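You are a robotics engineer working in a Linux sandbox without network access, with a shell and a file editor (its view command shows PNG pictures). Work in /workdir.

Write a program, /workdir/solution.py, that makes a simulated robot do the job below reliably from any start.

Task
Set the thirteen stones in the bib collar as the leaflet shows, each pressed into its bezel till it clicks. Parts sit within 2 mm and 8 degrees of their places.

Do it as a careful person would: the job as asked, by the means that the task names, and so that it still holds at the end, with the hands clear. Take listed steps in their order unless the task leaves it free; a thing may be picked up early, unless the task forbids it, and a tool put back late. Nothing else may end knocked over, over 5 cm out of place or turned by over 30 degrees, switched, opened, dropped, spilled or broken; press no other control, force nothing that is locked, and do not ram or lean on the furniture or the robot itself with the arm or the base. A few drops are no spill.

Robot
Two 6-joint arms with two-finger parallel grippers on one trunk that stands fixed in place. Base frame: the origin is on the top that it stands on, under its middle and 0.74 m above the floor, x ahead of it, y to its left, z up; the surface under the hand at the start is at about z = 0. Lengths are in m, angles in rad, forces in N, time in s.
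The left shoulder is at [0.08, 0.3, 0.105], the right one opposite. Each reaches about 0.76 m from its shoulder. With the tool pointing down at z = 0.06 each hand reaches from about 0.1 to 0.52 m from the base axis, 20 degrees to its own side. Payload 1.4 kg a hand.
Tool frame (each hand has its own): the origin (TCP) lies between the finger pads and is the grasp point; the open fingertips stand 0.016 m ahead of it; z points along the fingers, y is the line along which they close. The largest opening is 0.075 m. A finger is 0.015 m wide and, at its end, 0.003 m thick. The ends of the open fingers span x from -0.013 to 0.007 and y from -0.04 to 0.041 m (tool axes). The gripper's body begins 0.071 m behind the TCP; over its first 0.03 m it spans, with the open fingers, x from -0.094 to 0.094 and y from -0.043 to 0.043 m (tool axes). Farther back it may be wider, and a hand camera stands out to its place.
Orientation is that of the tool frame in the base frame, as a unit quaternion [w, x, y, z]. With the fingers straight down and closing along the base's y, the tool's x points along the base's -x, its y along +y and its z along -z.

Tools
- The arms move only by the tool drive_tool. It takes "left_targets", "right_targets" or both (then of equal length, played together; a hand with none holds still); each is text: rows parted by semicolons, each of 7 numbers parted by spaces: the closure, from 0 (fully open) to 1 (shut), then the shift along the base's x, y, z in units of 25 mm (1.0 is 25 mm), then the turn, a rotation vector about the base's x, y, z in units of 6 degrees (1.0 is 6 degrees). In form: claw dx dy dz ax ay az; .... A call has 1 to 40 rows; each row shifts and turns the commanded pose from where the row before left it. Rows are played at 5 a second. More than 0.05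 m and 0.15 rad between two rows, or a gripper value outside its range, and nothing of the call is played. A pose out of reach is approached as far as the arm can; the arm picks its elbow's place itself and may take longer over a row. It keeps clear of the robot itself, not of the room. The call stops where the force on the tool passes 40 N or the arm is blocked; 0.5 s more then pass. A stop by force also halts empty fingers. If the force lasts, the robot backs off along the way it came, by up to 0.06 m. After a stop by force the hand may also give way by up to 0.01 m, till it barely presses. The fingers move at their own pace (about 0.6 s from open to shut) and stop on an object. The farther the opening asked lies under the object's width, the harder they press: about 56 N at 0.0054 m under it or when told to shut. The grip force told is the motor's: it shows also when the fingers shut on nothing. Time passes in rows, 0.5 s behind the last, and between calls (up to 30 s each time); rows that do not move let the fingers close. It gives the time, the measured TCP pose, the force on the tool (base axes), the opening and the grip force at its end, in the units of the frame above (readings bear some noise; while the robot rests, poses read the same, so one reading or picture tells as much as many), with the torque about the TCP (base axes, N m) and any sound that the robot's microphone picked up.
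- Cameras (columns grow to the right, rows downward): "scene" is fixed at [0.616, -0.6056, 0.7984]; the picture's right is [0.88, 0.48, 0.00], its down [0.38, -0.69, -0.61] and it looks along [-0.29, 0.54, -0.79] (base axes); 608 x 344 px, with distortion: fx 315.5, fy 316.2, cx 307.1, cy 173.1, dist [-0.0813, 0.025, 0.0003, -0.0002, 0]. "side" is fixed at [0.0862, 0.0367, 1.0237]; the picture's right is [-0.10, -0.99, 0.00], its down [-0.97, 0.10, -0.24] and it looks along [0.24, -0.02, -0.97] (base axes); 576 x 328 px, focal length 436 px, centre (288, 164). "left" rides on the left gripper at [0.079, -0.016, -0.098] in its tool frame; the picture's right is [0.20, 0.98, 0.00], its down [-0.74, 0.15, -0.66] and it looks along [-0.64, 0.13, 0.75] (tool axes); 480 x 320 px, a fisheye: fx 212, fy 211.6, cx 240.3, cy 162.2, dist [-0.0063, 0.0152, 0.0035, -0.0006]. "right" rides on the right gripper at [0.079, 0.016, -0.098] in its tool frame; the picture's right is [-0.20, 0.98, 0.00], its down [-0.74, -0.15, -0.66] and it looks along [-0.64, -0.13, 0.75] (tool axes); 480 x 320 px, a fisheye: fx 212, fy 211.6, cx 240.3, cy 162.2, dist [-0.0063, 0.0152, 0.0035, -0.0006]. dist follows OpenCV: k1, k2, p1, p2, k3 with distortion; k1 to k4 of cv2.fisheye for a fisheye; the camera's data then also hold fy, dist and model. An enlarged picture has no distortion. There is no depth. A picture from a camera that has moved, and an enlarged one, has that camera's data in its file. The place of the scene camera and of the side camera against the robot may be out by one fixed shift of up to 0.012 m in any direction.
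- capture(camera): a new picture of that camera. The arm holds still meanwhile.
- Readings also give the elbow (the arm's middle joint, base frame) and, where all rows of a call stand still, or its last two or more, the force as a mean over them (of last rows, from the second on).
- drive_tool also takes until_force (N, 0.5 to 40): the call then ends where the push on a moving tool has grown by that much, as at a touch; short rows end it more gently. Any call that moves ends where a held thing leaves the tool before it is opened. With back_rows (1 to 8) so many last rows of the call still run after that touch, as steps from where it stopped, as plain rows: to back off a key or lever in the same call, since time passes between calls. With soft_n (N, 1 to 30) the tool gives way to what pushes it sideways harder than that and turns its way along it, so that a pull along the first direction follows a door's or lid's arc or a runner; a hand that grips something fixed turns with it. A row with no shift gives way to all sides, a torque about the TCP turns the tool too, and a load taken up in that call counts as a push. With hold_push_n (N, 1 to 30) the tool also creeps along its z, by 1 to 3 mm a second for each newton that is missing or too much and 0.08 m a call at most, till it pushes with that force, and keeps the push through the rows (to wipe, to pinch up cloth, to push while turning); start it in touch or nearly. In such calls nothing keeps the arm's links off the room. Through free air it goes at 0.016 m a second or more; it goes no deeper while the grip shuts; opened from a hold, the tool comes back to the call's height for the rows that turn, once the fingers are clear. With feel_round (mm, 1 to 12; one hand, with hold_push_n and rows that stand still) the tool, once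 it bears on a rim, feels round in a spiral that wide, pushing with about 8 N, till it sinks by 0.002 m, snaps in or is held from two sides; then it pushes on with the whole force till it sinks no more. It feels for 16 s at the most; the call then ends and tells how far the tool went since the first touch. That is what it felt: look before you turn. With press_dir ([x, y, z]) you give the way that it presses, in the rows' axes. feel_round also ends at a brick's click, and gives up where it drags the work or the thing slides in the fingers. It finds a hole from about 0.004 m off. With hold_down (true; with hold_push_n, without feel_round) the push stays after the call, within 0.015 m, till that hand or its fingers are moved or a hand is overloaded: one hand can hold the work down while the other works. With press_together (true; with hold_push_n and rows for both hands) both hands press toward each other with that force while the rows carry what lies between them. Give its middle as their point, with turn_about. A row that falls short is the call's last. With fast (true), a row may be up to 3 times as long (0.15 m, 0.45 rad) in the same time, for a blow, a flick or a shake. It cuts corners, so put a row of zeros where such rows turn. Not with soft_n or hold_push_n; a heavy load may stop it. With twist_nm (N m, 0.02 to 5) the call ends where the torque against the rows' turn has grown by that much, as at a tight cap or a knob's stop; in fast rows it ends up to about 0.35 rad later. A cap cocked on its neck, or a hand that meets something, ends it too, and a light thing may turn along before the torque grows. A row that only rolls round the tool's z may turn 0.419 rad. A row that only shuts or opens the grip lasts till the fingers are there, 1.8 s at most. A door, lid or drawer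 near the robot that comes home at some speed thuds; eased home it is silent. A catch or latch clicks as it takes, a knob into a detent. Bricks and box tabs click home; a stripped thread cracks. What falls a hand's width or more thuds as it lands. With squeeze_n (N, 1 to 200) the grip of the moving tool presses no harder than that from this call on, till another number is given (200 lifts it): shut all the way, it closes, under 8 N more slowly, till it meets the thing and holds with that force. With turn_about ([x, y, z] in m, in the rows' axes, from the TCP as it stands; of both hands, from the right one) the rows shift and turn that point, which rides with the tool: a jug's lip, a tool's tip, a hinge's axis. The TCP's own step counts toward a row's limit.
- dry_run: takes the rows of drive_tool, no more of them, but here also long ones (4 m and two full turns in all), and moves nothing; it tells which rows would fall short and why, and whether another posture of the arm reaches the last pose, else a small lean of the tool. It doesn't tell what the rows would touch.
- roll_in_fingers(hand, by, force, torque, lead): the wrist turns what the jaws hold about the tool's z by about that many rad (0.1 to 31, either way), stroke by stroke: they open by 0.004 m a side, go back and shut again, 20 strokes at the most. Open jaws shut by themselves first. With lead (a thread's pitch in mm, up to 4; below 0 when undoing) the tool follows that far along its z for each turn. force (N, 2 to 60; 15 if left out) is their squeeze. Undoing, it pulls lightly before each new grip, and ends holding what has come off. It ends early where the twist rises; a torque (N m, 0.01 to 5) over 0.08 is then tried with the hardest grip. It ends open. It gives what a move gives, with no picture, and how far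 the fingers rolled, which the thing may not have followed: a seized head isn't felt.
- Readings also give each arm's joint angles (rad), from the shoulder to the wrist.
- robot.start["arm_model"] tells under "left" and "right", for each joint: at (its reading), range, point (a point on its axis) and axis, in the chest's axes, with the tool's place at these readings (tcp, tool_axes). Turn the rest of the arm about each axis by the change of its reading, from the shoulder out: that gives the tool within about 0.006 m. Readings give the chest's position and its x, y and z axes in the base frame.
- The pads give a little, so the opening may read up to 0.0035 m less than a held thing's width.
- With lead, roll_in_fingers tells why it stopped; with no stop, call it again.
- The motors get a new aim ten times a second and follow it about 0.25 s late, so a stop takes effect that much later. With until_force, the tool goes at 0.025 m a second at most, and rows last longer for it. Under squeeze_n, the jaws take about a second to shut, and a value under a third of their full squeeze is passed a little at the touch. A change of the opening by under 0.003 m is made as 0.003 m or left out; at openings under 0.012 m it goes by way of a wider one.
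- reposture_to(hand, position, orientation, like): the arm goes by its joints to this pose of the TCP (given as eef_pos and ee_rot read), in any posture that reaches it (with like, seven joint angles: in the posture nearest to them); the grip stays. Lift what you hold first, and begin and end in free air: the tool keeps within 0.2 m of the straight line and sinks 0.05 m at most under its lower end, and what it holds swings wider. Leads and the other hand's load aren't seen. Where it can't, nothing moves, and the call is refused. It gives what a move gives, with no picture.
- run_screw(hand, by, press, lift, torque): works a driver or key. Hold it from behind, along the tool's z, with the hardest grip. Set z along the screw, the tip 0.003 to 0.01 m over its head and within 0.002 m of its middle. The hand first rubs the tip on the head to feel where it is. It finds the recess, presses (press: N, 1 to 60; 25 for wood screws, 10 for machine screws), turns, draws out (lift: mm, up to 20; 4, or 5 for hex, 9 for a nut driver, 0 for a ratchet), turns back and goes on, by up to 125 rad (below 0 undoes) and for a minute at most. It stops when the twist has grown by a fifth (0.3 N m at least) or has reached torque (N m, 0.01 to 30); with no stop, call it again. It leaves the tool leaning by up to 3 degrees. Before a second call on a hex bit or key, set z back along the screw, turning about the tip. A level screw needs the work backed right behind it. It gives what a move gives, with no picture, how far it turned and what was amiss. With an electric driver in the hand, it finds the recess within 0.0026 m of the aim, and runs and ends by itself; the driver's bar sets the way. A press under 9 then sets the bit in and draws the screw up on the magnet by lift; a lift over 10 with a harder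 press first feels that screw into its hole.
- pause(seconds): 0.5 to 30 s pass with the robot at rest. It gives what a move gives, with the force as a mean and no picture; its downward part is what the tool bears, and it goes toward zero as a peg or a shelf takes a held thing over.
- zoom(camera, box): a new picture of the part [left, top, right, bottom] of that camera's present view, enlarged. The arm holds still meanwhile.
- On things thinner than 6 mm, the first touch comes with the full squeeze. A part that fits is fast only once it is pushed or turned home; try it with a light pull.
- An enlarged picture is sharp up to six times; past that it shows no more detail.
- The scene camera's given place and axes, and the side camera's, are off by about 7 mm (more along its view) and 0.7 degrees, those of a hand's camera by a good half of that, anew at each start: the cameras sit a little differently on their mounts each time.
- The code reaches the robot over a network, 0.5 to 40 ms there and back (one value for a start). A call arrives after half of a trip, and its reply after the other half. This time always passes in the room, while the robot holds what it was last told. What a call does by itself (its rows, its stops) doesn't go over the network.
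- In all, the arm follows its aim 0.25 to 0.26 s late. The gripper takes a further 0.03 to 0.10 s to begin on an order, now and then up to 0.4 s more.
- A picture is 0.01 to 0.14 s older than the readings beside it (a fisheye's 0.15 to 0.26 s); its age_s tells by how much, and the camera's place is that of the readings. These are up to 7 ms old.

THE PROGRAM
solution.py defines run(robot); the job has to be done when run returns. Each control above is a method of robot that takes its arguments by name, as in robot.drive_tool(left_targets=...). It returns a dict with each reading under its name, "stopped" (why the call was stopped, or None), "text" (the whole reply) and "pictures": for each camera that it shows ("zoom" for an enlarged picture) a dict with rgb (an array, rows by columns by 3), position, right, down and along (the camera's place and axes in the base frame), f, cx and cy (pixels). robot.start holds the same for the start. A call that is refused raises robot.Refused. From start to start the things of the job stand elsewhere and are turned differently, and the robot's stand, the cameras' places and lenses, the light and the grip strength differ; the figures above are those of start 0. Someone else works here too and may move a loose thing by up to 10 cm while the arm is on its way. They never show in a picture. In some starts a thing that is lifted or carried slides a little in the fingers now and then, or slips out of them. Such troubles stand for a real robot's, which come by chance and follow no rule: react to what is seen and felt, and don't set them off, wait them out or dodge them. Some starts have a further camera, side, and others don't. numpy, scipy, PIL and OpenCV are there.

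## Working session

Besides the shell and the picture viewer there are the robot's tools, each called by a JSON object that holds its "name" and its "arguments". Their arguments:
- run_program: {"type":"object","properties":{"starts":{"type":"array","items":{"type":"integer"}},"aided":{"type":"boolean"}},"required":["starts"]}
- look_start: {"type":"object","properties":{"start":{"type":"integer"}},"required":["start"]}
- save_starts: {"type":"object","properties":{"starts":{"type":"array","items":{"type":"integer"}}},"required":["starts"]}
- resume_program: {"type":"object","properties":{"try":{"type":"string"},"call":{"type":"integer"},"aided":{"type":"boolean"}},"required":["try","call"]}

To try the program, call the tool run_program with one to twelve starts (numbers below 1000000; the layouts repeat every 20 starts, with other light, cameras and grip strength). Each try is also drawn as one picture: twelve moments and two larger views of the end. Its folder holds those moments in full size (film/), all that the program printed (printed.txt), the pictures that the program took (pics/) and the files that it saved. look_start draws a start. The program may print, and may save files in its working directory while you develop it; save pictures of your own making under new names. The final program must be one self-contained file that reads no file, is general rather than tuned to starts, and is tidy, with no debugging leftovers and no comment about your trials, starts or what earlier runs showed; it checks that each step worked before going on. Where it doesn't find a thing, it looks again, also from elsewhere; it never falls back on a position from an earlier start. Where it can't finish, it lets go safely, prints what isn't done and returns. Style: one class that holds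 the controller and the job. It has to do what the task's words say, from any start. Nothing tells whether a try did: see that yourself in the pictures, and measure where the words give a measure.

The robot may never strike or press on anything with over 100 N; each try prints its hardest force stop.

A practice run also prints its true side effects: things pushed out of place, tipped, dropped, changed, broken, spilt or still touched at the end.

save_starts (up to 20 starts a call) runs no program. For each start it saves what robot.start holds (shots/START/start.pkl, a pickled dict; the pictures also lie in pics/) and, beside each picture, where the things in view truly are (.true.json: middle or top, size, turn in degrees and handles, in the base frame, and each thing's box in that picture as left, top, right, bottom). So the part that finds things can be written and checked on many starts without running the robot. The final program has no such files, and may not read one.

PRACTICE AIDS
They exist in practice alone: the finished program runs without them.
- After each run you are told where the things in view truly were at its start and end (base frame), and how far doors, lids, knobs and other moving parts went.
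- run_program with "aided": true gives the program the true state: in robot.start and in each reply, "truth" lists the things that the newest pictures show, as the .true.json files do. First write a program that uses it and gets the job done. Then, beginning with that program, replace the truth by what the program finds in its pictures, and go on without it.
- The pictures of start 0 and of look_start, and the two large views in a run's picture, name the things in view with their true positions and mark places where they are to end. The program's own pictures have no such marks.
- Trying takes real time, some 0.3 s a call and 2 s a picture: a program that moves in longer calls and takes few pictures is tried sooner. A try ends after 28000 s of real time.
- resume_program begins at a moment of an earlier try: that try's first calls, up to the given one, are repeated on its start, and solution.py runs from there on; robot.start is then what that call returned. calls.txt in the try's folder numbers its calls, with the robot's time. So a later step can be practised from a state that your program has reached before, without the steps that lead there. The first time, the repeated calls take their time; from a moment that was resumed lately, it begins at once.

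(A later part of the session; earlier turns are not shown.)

```bash
cd /workdir; cat src/60_motion.py src/65_look.py
```

```text
# ---------------------------------------------------------------- the controller and the job

class Setback(Exception):
    """A step did not work out; the job goes on from a fresh look."""


class StoneSetter:
    def __init__(self, robot):
        self.robot = robot
        self.arms = [new_arm(robot.start, side) for side in ("left", "right")]
        self.collar = self.board = self.tiles = None
        self.loose = []
        self.filled = set()
        self.clicks = 0
        self.collar_lost = False
        self.note(robot.start)

    def call(self, control, **arguments):
        """Use a control of the robot, and keep count of the stones that it hears snap in and pop out."""
        reply = getattr(self.robot, control)(**arguments)
        heard = str(reply.get("heard"))
        self.clicks += heard.count("snap") - heard.count("pop")
        return reply

    def note(self, reply):
        for arm in self.arms:
            arm.reading = nudged(read_pose(reply, arm.side), -arm.bias)
            arm.joints = joints_read(arm, arm.reading, np.array(reply[arm.side + "_joint angles"])[arm.used])
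            arm.width = reply[arm.side + "_width"]

    def tool(self, arm):
        return tool_pose(arm, arm.joints)

    # ------------------------------------------------------------ what is in the way

    def floor(self, points, margin=0.0):
        """The height of table, board, collar or leaflet under the points, each taken as wider by a margin."""
        if self.board is None:
            return np.full(points.shape[:-1], 0.03)
        x, y = np.moveaxis((points - pos_of(self.board)) @ self.board[:3, :2], -1, 0)
        board = MAT_Z * ((np.abs(x) < BOARD[0] + margin) & (np.abs(y) < BOARD[1] + margin))
        leaflet = np.clip((x + margin - LEAFLET_FOOT) * LEAFLET_SLOPE, 0, LEAFLET_TOP)
        behind = leaflet * (np.abs(y) < LEAFLET_REACH) + (x > BACK_WALL)
        x, y = np.moveaxis((points - pos_of(self.collar)) @ self.collar[:3, :2], -1, 0)
        bib = (x < margin - 0.008) & (np.abs(y) < 0.093 + margin) & (0.665 * np.abs(y) - 0.747 * x < 0.135 + margin)
        ring = np.hypot(x, y) - NECK_RADIUS
        collar = BEZEL_Z * ((bib | (ring < 4 * MM + margin)) & (ring > -4 * MM - margin))
        return np.maximum(np.maximum(board, collar), behind)

    def ground(self, points, margin, ignored=None):
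        """The same with the stones."""
        heights = self.floor(points, margin)
        stones = [(s, 4 * MM) for s in self.loose if s is not ignored and s.score > SURE]
        for stone, doubt in stones + [(self.seated(b), 0) for b in BEZELS if b.number in self.filled]:
            x, y, z = pos_of(stone.pose)
            near = (points[..., 0] - x)**2 + (points[..., 1] - y)**2 < (RADII[stone.shape] + doubt + margin)**2
            heights = np.maximum(heights, near * (z + rest_height(stone.shape, stone.pose)))
        return heights

    def seated(self, b):
        return Record(shape=b.shape, pose=self.collar @ pose(pos=np.r_[b.at, SEATED_Z]))

    def clearance(self, tools, points, margin, ignored=None):
        """How far these points of the hand stay above everything at the tool poses."""
        points = placed(tools, points)
        return (points[..., 2] - self.ground(points, margin, ignored)).min(-1)

    def headroom(self, tools):
        return self.clearance(tools, hand_corners(FULL_OPENING), 8 * MM)

    def hidden(self, arm, tools, stone):
        """Where something stands between the hand's camera and the lower part of a stone."""
        low = pos_of(stone.pose) - 2 * MM * UP
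        rays = unit(pos_of(tools @ arm.mount) - low)
        points = low + rays[:, None] * np.arange(0.01, 0.1, 0.004)[:, None]
        return (points[..., 2] < self.ground(points, 0, stone)).any(-1)

    # ------------------------------------------------------------ moving

    def rows(self, arm, path, openings):
        """Rows of drive_tool along a path of joint angles, and the command after each."""
        rows, commands = [], [arm.command]
        for goal, opening in zip(nudged(chain(arm, path)[0], arm.lag[12:]), np.broadcast_to(openings, len(path))):
            step = gap(commands[-1], goal)
            count = int(max(norm(step[:3]) / 0.048, norm(step[3:]) / 0.145)) + 1
            step /= count
            for _ in range(count):
                commands.append(nudged(commands[-1], step[:3], step[3:]))
                numbers = np.r_[1 - opening / FULL_OPENING, step[:3] / 0.025, step[3:] / (6 * DEG)]
                rows.append(" ".join("%.5f" % n for n in numbers))
        return rows, commands[1:]

    def drive(self, arm, path, openings=None):
        """Command a path of joint angles."""
        openings = arm.opening if openings is None else openings
        rows, commands = self.rows(arm, path, openings)
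        start, arm.opening, arm.aim = arm.joints, np.ravel(openings)[-1], path[-1]
        for first in range(0, len(rows), 40):
            reply = self.call("drive_tool", **{arm.side + "_targets": ";".join(rows[first:first + 40])})
            self.note(reply)
            short = re.search(r"as far as the arm can: row (\d+)", reply["text"])
            if reply["stopped"] or short:
                arm.command = arm.reading if reply["stopped"] else commands[first + int(short[1]) - 1]
                done = norm(path - arm.joints, axis=1).argmin()
                arm.in_step, arm.way_back = False, [*path[:done][::-1], start][:5]
                raise Setback(reply["stopped"] or "the %s arm fell short" % arm.side)
        arm.command = commands[-1]
        if arm.held and arm.width < EMPTY_WIDTH:
            raise Setback("the %s stone slipped out" % arm.held.stone.colour)

    def take_up_command(self, arm):
        """Make the command that the robot holds a known one again, in free air."""
        goal = nudged(arm.reading, 0.01 * UP)
        x, y, z, w = Rotation.from_matrix(rot_of(goal)).as_quat()
        reply = self.call("reposture_to", hand=arm.side, position=pos_of(goal).tolist(), orientation=[w, x, y, z])
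        self.note(reply)
        arm.command, arm.in_step = arm.reading if reply["stopped"] else goal, not reply["stopped"]
        if reply["stopped"]:
            raise Setback(reply["stopped"])

    def line(self, arm, joints, goal, pace=12 * MM):
        """Joint angles along an eased straight line to a tool pose."""
        start = tool_pose(arm, joints)
        step = gap(start, goal)
        shares = eased(int(max(norm(step[:3]) / pace, norm(step[3:]) / 0.1)) + 2)[:, None]
        return joints_for(arm, nudged(start, shares * step[:3], shares * step[3:]), np.tile(joints, (len(shares), 1)))[0]

    def route(self, arm, start, goal):
        """Joint angles up and out from one posture, across clear of everything, and down to another."""
        ends = tops = np.array([start, goal])
        tools = tool_pose(arm, ends)
        enough = min(0.025, self.headroom(tools).min() - 3 * MM)
        outward = pos_of(tools)[:, :2] - column(arm)
        height, radius = tools[:, 2, 3].min(), norm(outward, axis=1).min()
        for _ in range(8):
            between = np.linspace(*tops, 24)
            across = tool_pose(arm, between)
            short = norm(pos_of(across[0] - across[-1])) < 0.02
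            tight = radius < 0.22 and norm(start - goal) > 0.3 and crowding(arm, between).max() > 0.2
            if self.headroom(across).min() > (enough if short else 0.025) and not tight:
                break
            height, radius = height + 0.025, radius + 0.035 * tight
            spreads = unit(outward) * (radius - norm(outward, axis=1, keepdims=True)).clip(0)
            tops = joints_for(arm, nudged(tools, np.c_[spreads, (height - tools[:, 2, 3]).clip(0)]), ends)[0]
        corners = [start, *tops, goal]
        legs = []
        for a, b in zip(corners, corners[1:]):
            steps = gap(*np.split(tool_pose(arm, np.linspace(a, b, 9)[np.r_[0:8, 1:9]]), 2))
            count = max(norm(steps[:, :3], axis=1).sum() / 0.033, norm(steps[:, 3:], axis=1).sum() / 0.1)
            if count > 0.02:
                legs.append(a + np.outer(eased(int(count) + 2), b - a))
        return np.vstack(legs + [goal])

    def follow(self, arm, path, opening=None, free=True):
        """Drive a path, leading each joint by its lag so that it comes to rest where the path ends."""
        ways = [np.zeros(6)]
        for step in np.diff(np.vstack([arm.joints, path, path[-1]]), axis=0):
            ways.append(np.clip(ways[-1] + step / (0.12 * DEG), -1, 1))
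        self.drive(arm, np.vstack([path, path[-1]]) + joint_lag(arm, ways[1:]), opening)
        if free and arm.in_step:
            learn_lag(arm, ways[-1])

    def rise(self, arm, height=HOVER):
        self.follow(arm, self.line(arm, arm.joints, nudged(self.tool(arm), height * UP)))

    def lower(self, arm, goal, opening=None, free=True):
        """Come down on a pose from straight above it in one go, since a joint that has stopped starts with a jump."""
        now = self.tool(arm)
        top = max(now[2, 3], goal[2, 3] + RUN_UP)
        path = arm.joints[None]
        for corner in (now, goal):
            above = nudged(corner, (top - corner[2, 3]) * UP)
            if norm(gap(tool_pose(arm, path[-1]), above)) > 0.1 * MM:
                path = np.vstack([path, self.line(arm, path[-1], above)])
        self.follow(arm, np.vstack([path[1:], self.line(arm, path[-1], goal, 7 * MM)]), opening, free)

    def settle(self, arm, goal, tolerance):
        """Come down on a pose again and again, till the miss along the tool's axes is within the tolerance."""
        aim = goal
        for attempt in range(6):
            self.lower(arm, aim)
            miss = pos_of(goal - self.tool(arm))
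            if np.all(np.abs(miss @ rot_of(goal)) < tolerance * (1 + 0.08 * attempt)):
                return
            aim = nudged(aim, 0.4 * miss.clip(-3 * MM, 3 * MM))
        arm.in_step = False
        raise Setback("the %s hand does not come to rest where it should" % arm.side)

    def touch_down(self, arm, expected):
        """Lower the hand till it bears lightly on something; gives how far above the expected pose that is."""
        for depth in (6 * MM, 10 * MM, 14 * MM):
            self.lower(arm, nudged(expected, -depth * UP), free=False)
            height = self.tool(arm)[2, 3] - expected[2, 3]
            if height + depth > 3.8 * MM:
                return height + 0.1 * (height + depth)
        raise Setback("the %s hand found nothing under it" % arm.side)

    def press(self, arm, goal, opening):
        """Come down on a pose and press there, harder and harder, till a stone snaps."""
        clicks = self.clicks
        self.lower(arm, goal, opening, free=False)
        rest, per_newton = arm.aim, -chain(arm, arm.aim)[1][2] / STIFFNESS
        for forces in ((4, 8, 12, 15, 17, 17), (20, 23, 23), (26, 29, 29)):
            ramp = np.clip(rest + np.outer(forces, per_newton), arm.limits[:, 0] + DEG, arm.limits[:, 1] - DEG)
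            self.drive(arm, ramp)
            if self.clicks > clicks:
                break
        self.rise(arm, RUN_UP)

    def let_go(self, arm, opening):
        """Open the fingers where they are, and rise clear."""
        arm.held = None
        self.drive(arm, np.tile(arm.aim if arm.in_step else arm.joints, (3, 1)), min(opening, FULL_OPENING))
        self.rise(arm)

    def travel(self, arm, goal, opening=None):
        self.make_room(arm)
        self.follow(arm, self.route(arm, arm.joints, goal), opening)
        if not arm.in_step:
            self.take_up_command(arm)
            self.follow(arm, self.route(arm, arm.joints, goal))

    def park(self, arm):
        rest = upright_posture(arm, -12 * DEG, 0.21, 0.16)
        if norm(arm.joints - rest) > 0.15:
            self.follow(arm, self.route(arm, arm.joints, rest))

    def make_room(self, arm):
        for other in self.arms:
            if other is not arm:
                self.park(other)

    def passable(self, arm, postures, margin=10 * MM):
        """Ask the robot whether the arm can go through these postures, each a margin clear of the robot itself."""
        self.make_room(arm)
        path = np.vstack([self.route(arm, a, b) for a, b in zip([arm.joints, *postures], postures)])
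        path = path[np.unique(np.linspace(0, len(path) - 1, 28).astype(int))]
        way, stays = (nudged(chain(arm, joints + arm.lag[:6])[0], arm.lag[12:]) for joints in (path, postures))
        around = nudged(stays[:, None], margin * lifted(circle(np.arange(6) * 60 * DEG), 0))
        commands = np.concatenate([arm.command[None], way, *around])
        steps = gap(commands[:-1], commands[1:]) / np.repeat([0.025, 6 * DEG], 3)
        rows = ";".join(" ".join("%.4f" % n for n in (0.5, *step)) for step in steps)
        text = self.call("dry_run", **{arm.side + "_targets": rows})["text"]
        return "would meet" not in text and all(int(row) > len(way) for row in re.findall(r"row (\d+): ", text))

    def cheapest(self, arm, sequences, costs):
        """The number of the cheapest sequence of postures that the robot accepts, or None."""
        costs = np.array(costs, float)
        for _ in range(min(6, np.isfinite(costs).sum())):
            best = costs.argmin()
            if self.passable(arm, sequences[best]):
                return best
            costs += 10 * np.exp(-(norm(sequences[:, -1] - sequences[best, -1], axis=1) / 0.6)**2)
        return None

    def go_to_best(self, arm, postures, costs, opening):
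        best = self.cheapest(arm, postures[:, None], costs + crowding(arm, postures))
        if best is not None:
            self.travel(arm, postures[best], opening)
        return best is not None

    # ------------------------------------------------------------ looking

    def picture(self, arm, target, radius):
        """An enlarged picture of a ball round the target, without the hand, posed by the calibration."""
        camera = self.tool(arm) @ camera_mount(arm)
        middle = project(posed(arm.lens, camera), target)
        half = np.clip(arm.lens.focal[0] * np.arctan(radius / norm(target - pos_of(camera))), 40, 150)
        middle = np.clip(middle, half, arm.lens.rgb.shape[1::-1] - half)
        box = np.r_[middle - half, middle + half].astype(int).tolist()
        view = as_view(self.call("zoom", camera=arm.side, box=box)["pictures"]["zoom"])
        learn_bias(arm, view.pose)
        arm.joints = joints_read(arm, arm.reading, arm.joints)
        return posed(view, self.tool(arm) @ camera_mount(arm))

    def look(self, arm, target, radius):
        view = self.picture(arm, target, radius)
        return without(view, [placed(self.tool(arm), solid) for solid in finger_cover(arm.width)])

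    def vantages(self, arm, target, spots, tilts, room):
        """Postures and tool poses that have the target at one of these spots in the tool frame."""
        outward = target - arm.points[0]
        yaw, tilt = combinations(np.arctan2(outward[1], outward[0]) + DEG * np.arange(-180, 180, 15), DEG * np.array(tilts))
        rots = tool_rot(yaw, tilt)
        tools = np.vstack([pose(rots, target - rots @ spot) for spot in np.array(spots)])
        joints, reached = joints_for(arm, tools)
        usable = reached & (self.headroom(tools) > room) & (crowding(arm, joints) < 0.45)
        return joints[usable], tools[usable]

    # ------------------------------------------------------------ calibrating

    def find_fingertips(self, arm):
        """Learn where the camera sits from its own open fingertips, against changing backgrounds."""
        views = []
        for attempt in range(10):
            bearing, radius = 0.17 * (3 * attempt % 7 - 1), 0.17 + 0.03 * (attempt % 3)
            self.travel(arm, upright_posture(arm, bearing, radius, 0.16), FULL_OPENING)
            tips = placed(self.tool(arm), TIP_Z * UP[None])[0]
            views.append(posed(self.picture(arm, tips, 0.058), arm.told_mount))
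            mount = fit_fingertips(views, arm.width) if len(views) >= 3 else None
            if mount is not None:
                arm.mount = mount
                return
        raise Setback("the %s camera does not see its fingertips" % arm.side)

    def find_collar(self):
        """Look for the collar with the fixed cameras, then with the hands from several places."""
        self.stand_clear()
        views = (as_view(self.call("capture", camera=name)["pictures"][name])
                 for name in ("scene", "side") if name in self.robot.start["pictures"])
        best = (0.0, None)
        for view in itertools.chain(views, self.overviews()):
            best = max(best, search_collar(view), key=lambda found: found[0])
            if best[0] > 0.6:
                break
        if best[0] < 0.4:
            raise Setback("the collar is nowhere to be seen")
        self.collar = best[1]

    def overviews(self):
        for bearing, arm in itertools.product((45 * DEG, 15 * DEG, 70 * DEG), self.arms):
            self.travel(arm, upright_posture(arm, bearing, 0.22, 0.22), FULL_OPENING)
            view = as_view(self.call("capture", camera=arm.side)["pictures"][arm.side])
            yield posed(view, self.tool(arm) @ camera_mount(arm))

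    def camera_over_collar(self, view, slack, rough):
        """The camera's pose in the collar's frame, or None if the bezels don't show well."""
        view = posed(view, inv(self.collar) @ view.pose)
        begun = rough_collar_fit(view, slack) if rough else view
        camera, share = fine_collar_fit(begun, view.pose, slack, self.filled)
        return camera if share > 0.55 else None

    def calibrate_arm(self, arm):
        """Sight the collar from postures as unlike each other as can be."""
        middle = placed(self.collar, BIB_MIDDLE[None])[0]
        spots = (0.04, 0, 0.085), (0.03, 0, 0.13), (0.0, 0, 0.1)
        postures = self.vantages(arm, middle, spots, range(-20, 31, 10), 0.045)[0]
        tried = [joints for joints, _ in arm.sightings]
        while len(arm.sightings) < 7 and len(tried) < 14 and len(postures):
            if arm.sightings:
                costs = -norm((postures[:, None] - tried) * [2, 2, 2, 1, 1, 0.7], axis=2).min(1)
            else:
                costs = np.abs(postures[:, 5]) + 3 * tool_pose(arm, postures)[:, 2, 2]
                costs += sum(2.0 * (norm(postures - old, axis=1) < 0.5) for old in tried)
            if not self.go_to_best(arm, postures, costs, 0.0):
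                break
            tried.append(arm.joints)
            camera = self.camera_over_collar(self.look(arm, middle, 0.085), np.repeat([0.03, 0.07], 3), True)
            if camera is not None:
                arm.sightings.append((arm.joints, self.collar @ camera))
                misses = calibrate(arm)
                if misses.max() > 4 and len(misses) > 3:
                    del arm.sightings[misses.argmax()]
                    calibrate(arm)
        if len(arm.sightings) < 3:
            raise Setback("the %s arm could not be calibrated on the collar" % arm.side)

    def prepare(self):
        for arm in self.arms:
            if not arm.sightings:
                self.find_fingertips(arm)
        self.find_collar()
        self.board = self.collar @ BOARD_UNDER_COLLAR
        for arm in self.arms:
            self.calibrate_arm(arm)
```

```bash
cd /workdir; cat src/50_grasp.py src/70_find.py src/75_plan.py
```

```text
# ---------------------------------------------------------------- holding a stone

HOVER = 24 * MM
RUN_UP = 12 * MM
PLAY = 5 * MM
EMPTY_WIDTH = 6 * MM
SEATING_GRIP = 4.3 * MM
SEATING_TILTS = DEG * np.array([-6, 0, 6, 12])
TILTS = DEG * np.array([-28, -24, -18, -10, 0, 10, 20, 30, 38, 44, 50])

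# Directions in which the fingers may close on a stone, in degrees, and how poor a hold each gives.
CLOSINGS = {
    "round": [(angle, 0) for angle in range(0, 180, 15)],
    "oval": [(90, 0), (0, 0.5)],
    "square": [(0, 0), (90, 0), (45, 0.6), (135, 0.6)],
    "hexagon": [(angle, 0.6 * (angle % 60 > 0)) for angle in range(0, 180, 30)],
    "drop": [(90, 0), (75, 0.1), (105, 0.1), (62, 0.3), (118, 0.3), (0, 0.8)],
}


def pinches(shape, stone):
    """The level pinches of a stone: tool yaw, flaw, width, and the middle and top of what the pads touch."""
    if abs(stone[2, 2]) > 0.97:
        angles, flaws = np.transpose(CLOSINGS[shape])
        ways = lifted(circle(angles * DEG), 0) @ rot_of(stone).T
    else:
        skews = DEG * np.array([0, -15, 15, -35, 35])
        ways, flaws = turn_about("z", skews) @ np.cross(UP, stone[:3, 2]), 0.5 + 2 * np.abs(skews)
    corners = placed(stone, BODIES[shape])
    for way, flaw in zip(unit(np.vstack([ways, -ways]) * LEVEL), np.tile(flaws, 2)):
        along = corners @ way
        sides = corners[along > along.max() - 0.3 * MM], corners[along < along.min() + 0.3 * MM]
        middle = np.mean([side.mean(0) for side in sides], axis=0)
        top = np.r_[middle[:2], np.mean([side[:, 2].max() for side in sides])]
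        yield Record(yaw=np.arctan2(-way[0], way[1]), flaw=flaw, width=np.ptp(along), middle=middle, top=top)


def bite(tools, pinch):
    """How far inside the pads' edges the stone is gripped."""
    x, _, z = np.moveaxis(placed(inv(tools), np.linspace(pinch.middle, pinch.top, 5)), -1, 0)
    sideways = np.minimum(6 * MM - x, x + 5 * MM + 0.9 * (TIP_Z - z))
    return np.minimum(TIP_Z - z, 1.3 * sideways).max(-1)


def work_left(tilts):
    """What remains to be done about a stone that is let go at these tilts."""
    return np.interp(tilts / DEG, [0, 30, 45, 58, 76, 90, 103, 112, 180], [0, 0.6, 2.5, 7, 4.6, 4, 4.5, 9, 10])


def release_tilts(hold):
    """The tool's tilts at which to set a held stone down, best first, and what each leaves to do."""
    left = work_left(tilt_of(tool_rot(0.0, TILTS) @ rot_of(hold))) + 0.3 * np.abs(TILTS)
    order = left.argsort()[:3]
    return TILTS[order], left[order]

    # ------------------------------------------------------------ finding the stones

    def add_stone(self, colour, place, score):
        """Enter a sighting, as a new stone or as one that is known already."""
        known = [s for s in self.loose if s.colour == colour and norm((pos_of(s.pose) - place)[:2]) < 0.02]
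        stone = known[0] if known else Record(shape=SHAPES[colour], colour=colour, score=0.0, doubt=0.0)
        if score > stone.score:
            stone.pose, stone.score = pose(pos=place), score
        if not known:
            self.loose.append(stone)
        return stone

    def forget(self, stone):
        self.loose = [s for s in self.loose if s is not stone]

    def scan(self, arm, middle, radius):
        """Take stock of the loose stones round a place."""
        view = self.look(arm, middle, radius + 0.02)
        for colour, place, score in spot_stones(view, middle, radius):
            floor, ray = self.floor(place), place - pos_of(view.pose)
            place = place + ray * (floor + STONE_HEIGHT / 2 - place[2]) / ray[2]
            seats = {b.number: pos_of(self.seated(b).pose) for b in BEZELS}
            under = {n for n, seat in seats.items() if norm(np.cross(unit(ray), seat - place)) < 0.011}
            like_metal = colour in ("white", "yellow") and self.floor(place, 0.012) == BEZEL_Z
            if floor > BEZEL_Z or under & self.filled or (score < 0.95 and not like_metal):
                continue
            if like_metal:
                score = 0.5 * score if under else min(score, SURE)
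            if arm.held is None or colour != arm.held.stone.colour:
                self.add_stone(colour, place, score)

    def tiles_round(self, near):
        """Places to look at: round a place, over the board, beside it, and all again with a shift."""
        x, y = combinations([-0.37, -0.22, -0.07, 0.08, 0.2], np.arange(-3, 4) * 0.16)
        outer = (np.abs(x + 0.07) > 0.2) | (np.abs(y) > 0.4)
        for shift in itertools.cycle([0.0, 0.06, -0.05]):
            places = np.vstack([near, placed(self.board, lifted(np.c_[x, y], MAT_Z))]) + shift * LEVEL
            order = np.argsort(norm(places - near, axis=1) + np.r_[0, outer])
            yield from places[order][self.floor(places[order]) <= BEZEL_Z]

    def search(self, count, enough):
        for place in itertools.islice(self.tiles, count):
            for arm in sorted(self.arms, key=lambda arm: strain(arm, place)):
                postures, tools = self.vantages(arm, place, [(0, 0, 0.19), (-0.06, 0, 0.17)], range(-20, 41, 10), 0.03)
                slants = tilt_of(pose(turn_about("x", np.pi)) @ tools @ arm.mount)
                costs = np.abs(slants - 0.5) + 0.3 * np.abs(postures[:, 5]) - 5 * tools[:, 2, 3].clip(0, 0.17)
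                if self.go_to_best(arm, postures, costs, FULL_OPENING):
                    self.scan(arm, place, 0.1)
                    break
            if enough():
                return

    def sure_stones(self, colour):
        return [s for s in self.loose if s.colour == colour and s.score - s.doubt > SURE]

    def survey(self):
        """Look over the board till a stone is known for each empty bezel."""
        wanted = [b.colour for b in BEZELS if b.number not in self.filled]
        self.loose, self.tiles = [], self.tiles_round(placed(self.board, np.array([[-0.07, 0.32, MAT_Z]]))[0])
        next(self.tiles)
        self.search(15, lambda: all(len(self.sure_stones(colour)) >= wanted.count(colour) for colour in wanted))

    def view_stone(self, arm, stone, slant, rays):
        """Go to see a stone at about a slant from the vertical, and not along the earlier rays."""
        place = pos_of(stone.pose)
        postures, tools = self.vantages(arm, place, [(0, 0, 0.05), (-0.045, 0, 0.06)], range(-21, 50, 7), 0.01)
        ways = unit(pos_of(tools @ arm.mount) - place)
        costs = (np.abs(np.arccos(ways[:, 2]) - slant) + self.hidden(arm, tools, stone) + 0.1 * np.abs(postures[:, 5])
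                 + 3 * norm(pos_of(tools) - place, axis=1) + 0.1 * bool(rays) * norm(postures - arm.joints, axis=1))
        for ray in rays:
            costs += 2 * (0.6 - np.arccos(np.clip(ways @ ray, -1, 1))).clip(0)
        return self.go_to_best(arm, postures, costs, FULL_OPENING)

    def close_look(self, arm, stone):
        return close_up(self.look(arm, pos_of(stone.pose), 0.028), pos_of(stone.pose), stone.colour)

    def inspect(self, stone, b):
        """Measure how a stone lies; gives the arm that saw it."""
        place = pos_of(stone.pose)
        arms = sorted(self.arms, key=lambda arm: strain(arm, place) + 0.5 * strain(arm, pos_of(self.seated(b).pose)))
        arm = next((arm for arm in arms if self.view_stone(arm, stone, 25 * DEG, [])), None)
        stone.doubt += 0.4
        if arm is None:
            raise Setback("no hand can get a view of the %s stone" % stone.colour)
        was_sure, stone.score = stone.score > SURE, 0.0
        self.scan(arm, place, 0.06)
        if not stone.score:
            self.forget(stone)
            if was_sure:
                self.tiles = self.tiles_round(place)
            raise Setback("the %s stone is not where it was" % stone.colour)
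        place, closes = pos_of(stone.pose), [self.close_look(arm, stone)]
        floors = {float(self.floor(place, margin)) for margin in (-9 * MM, 9 * MM)}
        may_lean = self.floor(place, 0.02) != self.floor(place, -0.02) or BEZEL_Z in floors
        for slant in (60 * DEG, 45 * DEG):
            if self.view_stone(arm, stone, slant, [-close.pose[:3, 2] for close in closes]):
                closes.append(self.close_look(arm, stone))
            fits = [(*fit_stone(closes, stone.shape, place, floor, may_lean), floor) for floor in floors]
            worth, found, stone.floor = max(fits, key=lambda fit: fit[0])
            if worth > 0.68 and tilt_of(found) < 3 * DEG:
                break
        if worth < 0.55:
            raise Setback("what looked like a %s stone has not its shape" % stone.colour)
        stone.pose = pose(rot_of(found), np.r_[found[:2, 3], stone.floor + rest_height(stone.shape, found)])
        stone.score, stone.doubt = 2.0, 0.0
        self.loose = [s for s in self.loose if s is stone or norm(pos_of(s.pose - stone.pose)[:2]) > 0.013]
        return arm

    # ------------------------------------------------------------ planning

    def reach(self, arm, tools):
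        """Postures above and at the tool poses, and how awkward they are; infinite if out of reach."""
        joints, reached = joints_for(arm, np.stack([nudged(tools, HOVER * UP), tools], 1))
        spare = np.minimum(joints - arm.limits[:, 0], arm.limits[:, 1] - joints).min((1, 2))
        costs = 0.06 * joints[:, 1, 5]**2 + 0.5 * (1 - spare / (14 * DEG)).clip(0)
        costs += np.interp(joints[:, 1, 2], [LEAST_ELBOW, 55 * DEG], [1.2, 0])
        for posture in arm.shunned:
            costs += 2.5 * np.exp(-(norm(joints[:, 1] - posture, axis=1) / 0.3)**2)
        return joints, np.where(reached.all(1), costs + crowding(arm, joints[:, 1]), np.inf)

    def grasps(self, stone, seating):
        """Ways to take a stone: high on its wall to set it, or deep to move and turn it."""
        tilts, asides = combinations(SEATING_TILTS if seating else TILTS, [-2.5 * MM, 0, 2.5 * MM])
        found = []
        for pinch in pinches(stone.shape, stone.pose):
            rots = tool_rot(pinch.yaw, tilts)
            spots = lifted(np.c_[0.5 * MM + asides, 0 * asides], TIP_Z - 3 * MM)
            tools = pose(rots, pinch.middle - (rots @ spots[..., None])[..., 0])
            hand = hand_underside(pinch.width, PLAY + MM)
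            room, most = (self.clearance(tools, hand, margin, stone) for margin in (2.5 * MM, -4 * MM))
            level = (most - room < 0.5 * MM) & (stone.floor < BEZEL_Z)
            rises = (1.2 * MM - room).clip(0)
            if seating:
                rises = stone.floor + SEATING_GRIP - placed(tools, hand)[..., 2].min(-1)
            tools = nudged(tools, np.outer(rises, UP))
            bites = bite(tools, pinch) / MM
            costs = (pinch.flaw + 0.6 * (3.2 - bites).clip(0) + 30 * np.abs(asides) + 0.3 * ~level
                     + np.abs(tilts) * (4.0 if seating else 0.5) + (tilts > 35 * DEG) * 0.5)
            usable = (bites > 2.2) & level & (room + rises > MM) & (pinch.flaw < 0.4) if seating else bites > 1.3
            found += [Record(tool=tools[i], width=pinch.width, room=room[i] + rises[i], level=level[i],
                             seating=seating, cost=costs[i]) for i in np.nonzero(usable)[0]]
        tools = np.array([grasp.tool for grasp in found]).reshape(-1, 4, 4)
        for arm in self.arms if found else []:
            postures, costs = self.reach(arm, tools)
            costs += 0.7 * self.hidden(arm, tools, stone)
            for i in np.nonzero(np.isfinite(costs))[0]:
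                yield Record(**{**vars(found[i]), "cost": found[i].cost + costs[i]}, arm=arm, stone=stone,
                             postures=postures[i], hold=inv(tools[i]) @ stone.pose)

    def seatings(self, grasp, b):
        """Postures, costs and spins for bringing a held stone into its bezel."""
        spins = pose(turn_about("z", np.arange(SYMMETRY[b.shape]) * 2 * np.pi / SYMMETRY[b.shape]))
        tools = self.seated(b).pose @ spins @ inv(grasp.hold)
        postures, costs = self.reach(grasp.arm, tools)
        room = self.clearance(tools, hand_underside(grasp.width, 3 * MM), 1 * MM, grasp.stone)
        return postures, np.where(room > -1.5 * MM, costs, np.inf), spins

    def free_spots(self, stone):
        """Places on the bare mat, clear of other stones, the nearest to the collar first."""
        spots = placed(self.board, lifted(np.transpose(combinations(np.arange(-0.115, 0.12, 0.045),
                                                                    np.arange(-0.28, 0.29, 0.035))), MAT_Z))
        spots = spots[(self.ground(spots, 0.026, stone) == MAT_Z) & (self.floor(spots, -0.028) == MAT_Z)]
        return spots[np.argsort(norm(spots - self.collar[:3] @ [-0.15, 0, 0, 1], axis=1))[:24]]

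    def releases(self, grasp, b):
        """Postures, costs and tool poses for setting a held stone down nearer to being set."""
        arm, shape, seat = grasp.arm, b.shape, self.seated(b).pose
        spots, (tilts, left) = self.free_spots(grasp.stone), release_tilts(grasp.hold)
        spot, yaw, choice = combinations(np.arange(len(spots)), np.arange(12) * 30 * DEG, np.arange(len(tilts)))
        spots, rots = spots[spot], tool_rot(yaw, tilts[choice]) @ rot_of(grasp.hold)
        heights = rest_height(shape, rots)
        tools = pose(rots, spots + np.outer(heights, UP)) @ inv(grasp.hold)
        period = 2 * np.pi / SYMMETRY[shape]
        askew = np.abs((yaw_of(rots) - yaw_of(seat) + period / 2) % period - period / 2)
        onward = np.min([strain(other, spots) + strain(other, pos_of(seat)) for other in self.arms], axis=0)
        lying = tilt_of(rots) > 50 * DEG
        postures, costs = self.reach(arm, tools)
        costs += 1.3 + left[choice] + 500 * (heights - 6 * MM) + np.where(lying, 3 * strain(arm, spots), onward + askew / 2)
        best = np.argsort(costs)[:60]
        postures, costs, tools = postures[best], costs[best], tools[best]
        drops = -self.clearance(tools, hand_underside(grasp.width, PLAY), 4 * MM, grasp.stone).clip(None, 0)
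        return postures, np.where(drops < 4.5 * MM, costs + 300 * drops, np.inf), nudged(tools, np.outer(drops, UP))

    def ranked_grasps(self, stone, b, arm):
        """Grasps, roughly in the order of the work that remains with them; the given arm goes first among equals."""
        options = [*self.grasps(stone, False), *(self.grasps(stone, True) if tilt_of(stone.pose) < 3 * DEG else [])]
        for grasp in options:
            grasp.cost += 0.25 * (grasp.arm is not arm)
            grasp.least = grasp.cost + (0 if grasp.seating else 1.3 + release_tilts(grasp.hold)[1][0])
        weighed, content = [], 0.1
        for number, grasp in enumerate(sorted(options, key=lambda grasp: grasp.least)):
            while weighed and weighed[0][0] < grasp.least + content:
                yield heapq.heappop(weighed)[2]
            onward = (self.seatings if grasp.seating else self.releases)(grasp, b)[1].min(initial=np.inf)
            if onward < np.inf:
                heapq.heappush(weighed, (grasp.cost + onward, number, grasp))
                content += 0.02 * (not grasp.seating)
        yield from (grasp for _, _, grasp in sorted(weighed))

    def best_grasp(self, stone, b, arm):
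        """The best grasp that keeps the robot well clear of itself, or failing that the clearest."""
        margins, found, tried = [2 * MM, 4 * MM, 6 * MM, 8 * MM], None, []
        for grasp in itertools.islice(self.ranked_grasps(stone, b, arm), 700):
            if any(norm(grasp.postures[1] - posture) < 0.03 for posture in tried):
                continue
            tried.append(grasp.postures[1])
            if self.passable(grasp.arm, grasp.postures):
                return grasp
            while margins and self.passable(grasp.arm, grasp.postures, margins[0]):
                found, margins = grasp, margins[1:]
        if found is None:
            for neighbour in self.loose:
                if SURE < neighbour.score < 1.5 and norm(pos_of(neighbour.pose - stone.pose)) < 0.08:
                    neighbour.score = SURE
            stone.doubt += 0.4
            raise Setback("no hand can take the %s stone" % stone.colour)
        return found
```

```bash
cd /workdir; cat src/30_pics.py src/45_stone.py
```

```text
# ---------------------------------------------------------------- pictures

def as_view(picture):
    axes = np.array([picture["right"], picture["down"], picture["along"]]).T
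    return Record(rgb=np.asarray(picture["rgb"], np.float32), model=picture.get("model"),
                  pose=pose(Rotation.from_matrix(axes).as_matrix(), picture["position"]),
                  focal=np.array([picture["f"], picture.get("fy", picture["f"])], float),
                  centre=np.array([picture["cx"], picture["cy"]], float),
                  dist=np.array(picture.get("dist", np.zeros(4)), float))


def posed(view, camera):
    return Record(**{**vars(view), "pose": camera})


def project(view, points):
    local = (points - pos_of(view.pose)) @ rot_of(view.pose)
    k = view.dist
    if view.model == "fisheye":
        off = np.hypot(local[..., :1], local[..., 1:2]) + 1e-12
        t = np.arctan2(off, local[..., 2:])
        flat = local[..., :2] / off * t * (1 + k[0] * t**2 + k[1] * t**4 + k[2] * t**6 + k[3] * t**8)
    else:
        flat = local[..., :2] / np.maximum(local[..., 2:], 1e-4)
        if view.model:
            r2 = np.minimum((flat**2).sum(-1, keepdims=True), 4.0)
            flat = flat * (1 + k[0] * r2 + k[1] * r2**2)
    return flat * view.focal + view.centre


def sample(image, pixels):
    """Image values at pixel places; NaN outside the picture."""
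    at = np.clip(pixels, -1e4, 1e4).astype(np.float32)
    return cv2.remap(image, at[..., 0], at[..., 1], cv2.INTER_LINEAR, borderValue=(np.nan,) * 4)


def blurred(image, sigma):
    return cv2.GaussianBlur(image, (0, 0), sigma)


def blueness(rgb):
    return np.log((rgb[..., 2] + 8) / (rgb[..., 0] + 8))


def chroma(rgb):
    red, green, blue = np.moveaxis(np.log(rgb + 8), -1, 0)
    return np.stack([(red - blue) / 2**0.5, (2 * green - red - blue) / 6**0.5], -1)


def hull_mask(shape, outlines):
    """One over the convex hull of each set of pixels, zero elsewhere."""
    mask = np.zeros(shape[:2], np.uint8)
    for pixels in outlines:
        hull = cv2.convexHull(np.round(16 * np.clip(pixels, -1e4, 1e4)).astype(np.int32))
        cv2.fillConvexPoly(mask, hull, 255, cv2.LINE_AA, 4)
    return mask.astype(np.float32) / 255


def without(view, solids):
    """The view with NaN where these convex solids hide it."""
    hidden = hull_mask(view.rgb.shape, [project(view, points) for points in solids]) > 0
    return Record(**{**vars(view), "rgb": np.where(hidden[..., None], np.float32(np.nan), view.rgb)})


def peak_offsets(scores, places, heights):
    """Where in each row the score is best, refined on the heights, and the height there."""
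    k = np.clip(scores.argmax(1), 1, len(places) - 2)
    rows = np.arange(len(scores))
    a, b, c = heights[rows, k - 1], heights[rows, k], heights[rows, k + 1]
    shift = np.clip(0.5 * (a - c) / np.minimum(a - 2 * b + c, -1e-6), -1, 1)
    return places[k] + shift * (places[1] - places[0]), b


def best_match(scores):
    """Row and column, between whole cells, of the highest score."""
    i, j = np.unravel_index(scores.argmax(), scores.shape)
    lines = scores[None, :, j], scores[None, i]
    return np.array([peak_offsets(line, np.arange(line.size), line)[0][0] for line in lines])


def plane_grid(x_range, y_range, cell, z):
    xs, ys = np.arange(*x_range, cell), np.arange(*y_range, cell)
    return np.stack([*np.meshgrid(xs, ys, indexing="ij"), np.full((len(xs), len(ys)), z)], -1)


def painted(grid, polygons):
    """A mask over a plane grid, from (polygon, value) pairs."""
    cell = grid[1, 0, 0] - grid[0, 0, 0]
    mask = np.zeros(grid.shape[:2], np.uint8)
    for polygon, value in polygons:
        corners = np.round((polygon - grid[0, 0, :2])[:, ::-1] / cell * 16).astype(np.int32)
        cv2.fillPoly(mask, [corners], 255 * value, cv2.LINE_AA, 4)
    return mask.astype(np.float32) / 255


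def plane_blueness(view, grid):
    plane = sample(blueness(blurred(view.rgb, 0.7)), project(view, grid))
    seen = np.isfinite(plane)
    if seen.sum() < 100:
        return np.zeros_like(plane)
    return np.clip(np.where(seen, plane - np.median(plane[seen]), 0), -0.5, 0.9).astype(np.float32)


def finger_cover(opening):
    """Convex solids, in the tool frame, that cover the fingers and the gripper's body with some margin."""
    stem = np.array([(x, y, z) for z, t, xs in ((-7, 6.2, (7, -26)), (-44, 24, (9, -100)), (-70, 30, (9, -100)))
                     for x in xs for y in (0, t)])
    margin = 0.7 * MM * np.transpose(combinations([-1, 1], [-1, 1], [-1, 1]))
    parts = [(part[:, None] + margin).reshape(-1, 3) for part in (finger(-7), MM * stem)]
    body = MM * np.transpose(combinations([-105, 15], [-60, 60], [-62, -75]))
    return [solid for part in parts for solid in both_fingers(part, opening)] + [body]


def fit_fingertips(views, opening):
    """The camera's pose on the tool, from the open fingertips before several backgrounds; None if they don't show."""
    view, rgbs = views[0], np.array([blurred(v.rgb, 0.7) for v in views])
    darkness = np.percentile(blueness(rgbs) - np.log(rgbs[..., 0] + 30), 30, axis=0).astype(np.float32)
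    tips = np.vstack(both_fingers(MM * np.array([[6, 1.3, 16]]), opening))
    for reach in (45, 8, 4):
        drawn = hull_mask(darkness.shape, [project(view, f) for f in both_fingers(finger(-7), opening)])
        found = project(view, tips)
        for tip in found:
            u, v = np.round(tip).astype(int)
            wide = 2 * reach + 41
            scores = cv2.matchTemplate(cv2.getRectSubPix(darkness, (wide, wide), (int(u), int(v + 10))),
                                       blurred(cv2.getRectSubPix(drawn, (41, 41), (int(u), int(v + 10))), 1.0),
                                       cv2.TM_CCOEFF_NORMED)
            if scores.max() < 0.75:
                return None
            tip += best_match(scores)[::-1] - reach
        fit = least_squares(lambda x: (project(posed(view, nudged(view.pose, x)), tips) - found).ravel(),
                            np.zeros(3), x_scale=MM)
        view = posed(view, nudged(view.pose, fit.x))
    return view.pose if np.abs(fit.fun).max() < 4 else None



# ---------------------------------------------------------------- seeing a stone

CLOSE_CELL = 0.15 * MM
CLOSE_SIZE = 384
VIEW_SLACK = 1 * MM
HEIGHT_SLACK = 3 * MM
SURE = 1.25
EDGE_WAYS = circle(np.arange(24) * 15 * DEG)


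def close_up(view, target, colour):
    """A view straight at the target at a fixed scale, with a map of the stone's edges for each direction."""
    ahead = target - pos_of(view.pose)
    right = unit(np.cross(view.pose[:3, 1], ahead))
    rot = np.c_[right, np.cross(unit(ahead), right), unit(ahead)]
    across = (np.arange(CLOSE_SIZE) - CLOSE_SIZE / 2) * CLOSE_CELL
    rgb = sample(view.rgb, project(view, target + across[:, None] * rot[:, 0] + across[:, None, None] * rot[:, 1]))
    return Record(rgb=rgb, pose=pose(rot, pos_of(view.pose)), focal=np.full(2, norm(ahead) / CLOSE_CELL),
                  centre=np.full(2, CLOSE_SIZE / 2), model=None, dist=None, edges=edge_maps(rgb, colour))


def edge_maps(rgb, colour):
    """From 0 to 1: a sharp edge, or one with the stone's colour behind it. NaN where nothing is seen."""
    unseen = np.isnan(rgb[..., 0])
    hidden = cv2.dilate(unseen.astype(np.uint8), np.ones((5, 5), np.uint8)) > 0
    filler = blurred(np.nan_to_num(rgb), 3) / (blurred(np.float32(~unseen), 3)[..., None] + 1e-4)
    rgb = np.where(unseen[..., None], filler, rgb)
    light = np.log(rgb.mean(2) + 15)
    tint = chroma(rgb) @ np.float32(unit(COLOURS[colour] - BACKGROUND))
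    sharp_worth, tint_worth, tint_floor = (1.0, 0.6, 0.005) if colour == "white" else (0.6, 1.0, 0.025)
    cells = np.stack(np.meshgrid(*[np.arange(-10, 11)] * 2), -1)
    maps = []
    for way in EDGE_WAYS:
        out, along = cells @ way, cells @ [-way[1], way[0]]
        kernels = [out * np.exp(-0.5 * (out / width)**2 - 0.5 * (along / 3.5)**2) for width in (0.9, 1.3, 2.4)]
        fine, middle, broad = (kernel / (kernel * out).sum() for kernel in kernels)
        across = np.uint8((np.abs(out) < 4.5) & (np.abs(along) < 0.7))

        def ridge(slope, floor):
            return slope**2 / (slope**2 + floor**2) * (slope / (cv2.dilate(slope, across) + 1e-9))**4
        sharp = np.abs(cv2.filter2D(light, -1, fine - broad))
        grain = np.median(np.r_[sharp[::4, ::4][~hidden[::4, ::4]], 0.0])
        maps.append(np.maximum(sharp_worth * ridge(sharp, 3 * grain + 0.001),
                               tint_worth * ridge(cv2.filter2D(tint, -1, -middle).clip(0), tint_floor)))
    return np.where(hidden, np.nan, maps).astype(np.float32)


def stone_edges(view, shape, stone, count):
    """Pixels along a stone's outline and its foot's rim, if that shows; their normals and their places in space."""
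    corners = placed(stone, BODIES[shape])
    marks = np.c_[project(view, corners), corners]
    parts = [(marks, count)]
    if unit(pos_of(view.pose) - pos_of(stone)) @ stone[:3, 2] < -0.3:
        parts.append((marks[:len(OUTLINES[shape])], count // 2))
    found = [along_outline(part[cv2.convexHull(np.float32(part[:, :2]), returnPoints=False)[:, 0]], n) for part, n in parts]
    marks, normals = map(np.vstack, zip(*found))
    facing = np.round(np.arctan2(normals[:, 1], normals[:, 0]) / (15 * DEG)).astype(int) % len(EDGE_WAYS)
    return marks[:, :2], normals, facing, marks[:, 2:]


def edge_profiles(close, pixels, normals, facing, places):
    at = np.clip(pixels[:, None] + normals[:, None] * places[:, None], 0, CLOSE_SIZE - 1)
    at[..., 1] += CLOSE_SIZE * facing[:, None]
    return sample(close.edges.reshape(-1, CLOSE_SIZE), at)


def foot_roughness(close, shape, stone):
    """How unevenly lit the place of a stone's flat foot is; infinite where that can't be seen."""
    inside = hull_mask(close.rgb.shape, [project(close, placed(stone, lifted(0.78 * OUTLINES[shape], -6 * MM)))]) > 0.5
    light = np.log(blurred(close.rgb.mean(2), 2) + 15)
    rows, columns = np.nonzero(inside & np.isfinite(light))
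    if unit(pos_of(close.pose) - pos_of(stone)) @ stone[:3, 2] > -0.3 or len(rows) < 500:
        return np.inf
    slope, values = np.c_[rows, columns, np.ones(len(rows))], light[rows, columns]
    return np.std(values - slope @ np.linalg.lstsq(slope, values, rcond=None)[0])


def edge_support(closes, shape, stones):
    """How well the edges in sight bear out a stone's poses, one for each view."""
    scores = []
    for close, stone in zip(closes, stones):
        pixels, normals, facing, _ = stone_edges(close, shape, stone, 72)
        scores.append(edge_profiles(close, pixels, normals, facing, np.arange(-1.5, 2, 0.5)).max(1)[:72])
    scores = np.hstack(scores)
    return np.nansum(scores) / max(np.isfinite(scores).sum(), 20)


def refine_stone(closes, shape, stone, expected, slack, reaches=(10, 6, 4, 3, 2.5)):
    """Fit a stone's pose to its edges, within a slack (6 x 6) of where it is expected.

    All views but the last may be out a little. Gives the pose as each view has it, and its support."""
    count = len(closes)
    shifts = np.zeros((count, 3))
    for reach in reaches:
        size = 3 + 3 * count
        prior = np.eye(size) / VIEW_SLACK
        prior[:6, :6] = inv(slack)
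        rows, wanted = [prior], [-prior @ np.r_[gap(expected, stone), shifts[:-1].ravel()]]
        for i, close in enumerate(closes):
            now = nudged(stone, shifts[i])
            pixels, normals, facing, points = stone_edges(close, shape, now, 72)
            places = np.arange(-reach - 1, reach + 1.1, 0.5)
            profiles = np.nan_to_num(edge_profiles(close, pixels, normals, facing, places))
            offsets, heights = peak_offsets(profiles * np.exp(-0.5 * (places / reach)**2), places, profiles)
            weights = heights / np.hypot(1, 2 * offsets / reach) / (0.2 * reach)
            rays = points - pos_of(close.pose)
            depths = rays @ close.pose[:3, 2]
            across = normals @ rot_of(close.pose)[:, :2].T
            across -= np.outer((across * rays).sum(1) / depths, close.pose[:3, 2])
            across *= (weights * close.focal[0] / depths)[:, None] / 3
            block = np.zeros((len(points), size + 3))
            block[:, :3], block[:, 3:6] = across, np.cross(points - pos_of(now), across)
            block[:, 6 + 3 * i:9 + 3 * i] = across
            rows.append(block[:, :size])
            wanted.append(weights * offsets / 3)
        step = np.linalg.lstsq(np.vstack(rows), np.hstack(wanted), rcond=None)[0]
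        stone = nudged(stone, step[:3], step[3:6])
        shifts[:-1] += step[6:].reshape(-1, 3)
    stones = nudged(stone, shifts)
    return stones, edge_support(closes, shape, stones)


def resting_turns(shape):
    """Orientations to try: face up and face down in fine steps, on a side or leaning in coarse ones."""
    full = 360 / SYMMETRY[shape]
    flat = combinations([0], [0, 180], np.arange(0, full, 15 if shape == "round" else 6))
    other = combinations(np.arange(0, 360, 18), [25, 48, 70, 90, 112, 135, 157], np.arange(0, full, 15))
    heading, tilt, spin = DEG * np.hstack([flat, other])
    return turn_about("z", heading) @ turn_about("y", tilt) @ turn_about("z", spin)


def search_outlines(close, shape, stones, reach=30, penalty=0.0):
    """For each pose, its outline's best match nearby in the view, and the ray to where that is."""
    maps = [blurred(cv2.dilate(m, np.ones((5, 5), np.uint8)), 2)[1::3, 1::3] for m in np.nan_to_num(close.edges, nan=0.25)]
    maps = np.pad(np.uint8(255 * np.array(maps)), [(0, 0), (reach, reach), (reach, reach)])
    windows = np.lib.stride_tricks.sliding_window_view(maps, (2 * reach + 1,) * 2, (1, 2))
    scores, shifts = [], []
    for stone in stones:
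        pixels, _, facing, _ = stone_edges(close, shape, stone, 40)
        cells = np.clip(pixels[:40] / 3, 0, CLOSE_SIZE // 3 - 1).astype(int)
        match = windows[facing[:40], cells[:, 1], cells[:, 0]].sum(0, dtype=np.uint16) / (255 * 40) - penalty
        scores.append(match.max())
        shifts.append(np.unravel_index(match.argmax(), match.shape)[::-1])
    moved = pos_of(stones) + 3 * CLOSE_CELL * (np.array(shifts) - reach) @ rot_of(close.pose)[:, :2].T
    return np.array(scores), unit(moved - pos_of(close.pose))


def fit_stone(closes, shape, place, floor, may_lean):
    """How well a stone that rests on a floor near a place explains the views, and its pose."""
    rots = resting_turns(shape)
    heights = floor + rest_height(shape, rots)
    stones = pose(rots, np.c_[np.tile(place[:2], (len(rots), 1)), heights])
    matches = [search_outlines(close, shape, stones) for close in closes]
    across = [np.eye(3) - rays[:, :, None] * rays[:, None] for _, rays in matches]
    pull = (VIEW_SLACK / HEIGHT_SLACK)**2 * np.outer(UP, UP)
    aims = sum(a @ pos_of(close.pose) for a, close in zip(across, closes)) + pos_of(stones) @ pull
    middles = np.linalg.solve(sum(across) + pull, aims[..., None])[..., 0]
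    misses = sum(norm((a @ (middles - pos_of(close.pose))[..., None])[..., 0], axis=1) for a, close in zip(across, closes))
    scores = np.mean([s for s, _ in matches], 0) - 0.05 * (misses / (4 * MM))**2
    flat = np.abs(rots[:, 2, 2]) > 0.999
    picks = [np.where(rots[:, 2, 2] * way > 0.999, scores, -9).argmax() for way in (1, -1)]
    for _ in range(5):
        picks.append(np.where(flat, -9, scores).argmax())
        scores[rots[:, :, 2] @ rots[picks[-1], :, 2] > 0.93] = -9
    fits = []
    for i in picks:
        lean = 0.002 if flat[i] else 0.15
        slack = np.diag([0.01, 0.01, HEIGHT_SLACK, lean, lean, 0.15])
        start = pose(rots[i], middles[i])
        stones, worth = refine_stone(closes, shape, start, start, slack)
        roughness = min(foot_roughness(close, shape, stone) for close, stone in zip(closes, stones))
        if np.isfinite(roughness):
            worth += 0.08 * np.clip(np.log2(0.022 / roughness), -1, 1)
        if not flat[i]:
            worth -= 0.03 if may_lean or tilt_of(stones[-1]) > 80 * DEG else 0.1
        worth -= 0.01 * ((stones[-1, 2, 3] - rest_height(shape, stones[-1]) - floor) / HEIGHT_SLACK)**2
        fits.append((worth, stones[-1]))
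    return max(fits, key=lambda fit: fit[0])


def track_stone(close, shape, stone, slack, reach):
    """Find a stone again near a pose, within a slack (6 x 6) and a reach in the picture; gives pose and support."""
    cells = int(reach / (3 * CLOSE_CELL))
    shifts = 3 * CLOSE_CELL * np.stack(np.meshgrid(*[np.arange(-cells, cells + 1)] * 2), -1)
    across = rot_of(close.pose)[:, :2].T @ slack[:3, :3]
    ray = search_outlines(close, shape, stone[None], cells, 0.02 * (shifts @ inv(across @ across.T) * shifts).sum(-1))[1][0]
    lens, weights = pos_of(close.pose), inv(slack[:3, :3])
    depth = (weights @ ray) @ (weights @ (pos_of(stone) - lens)) / norm(weights @ ray)**2
    stones, support = refine_stone([close], shape, pose(rot_of(stone), lens + depth * ray), stone, slack, (6, 4, 3, 2.5))
    return stones[0], support


def spot_stones(view, middle, radius):
    """Colour, place and score of patches of a stone's colour; they score over one if they stand out all round."""
    cell, ring = 1.5 * MM, 13
    span = np.array([-1, 1]) * (radius + ring * cell)
    grid = plane_grid(middle[0] + span, middle[1] + span, cell, MAT_Z)
    tint = blurred(chroma(sample(blurred(view.rgb, 1.5), project(view, grid))), 1.7)
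    known = np.array(list(COLOURS.values()))
    lengths = norm(known - BACKGROUND, axis=1)
    likeness = np.nan_to_num(1 - norm(tint[..., None, :] - known, axis=-1) / np.maximum(lengths, 0.4), nan=-1)
    kinds = likeness.argmax(-1)
    steps = np.round(ring * circle(np.arange(12) * np.pi / 6)).astype(int)
    lifts = np.array([((tint - np.roll(tint, step, (0, 1))) * unit(known - BACKGROUND)[kinds]).sum(-1) for step in steps])
    contrast = np.where(np.isfinite(lifts).sum(0) > 7, np.sort(lifts, axis=0)[1] / lengths[kinds], 0)
    scores = (likeness.max(-1) > 0.55) * (likeness.max(-1) + contrast.clip(0, 1))
    scores = blurred(np.float32(scores), 1.0)
    peaks = (scores > 0.55) & (scores == cv2.dilate(scores, np.ones((17, 17), np.uint8)))
    return [(list(COLOURS)[kinds[i, j]], grid[i, j], scores[i, j]) for i, j in np.argwhere(peaks[ring:-ring, ring:-ring]) + ring]
```

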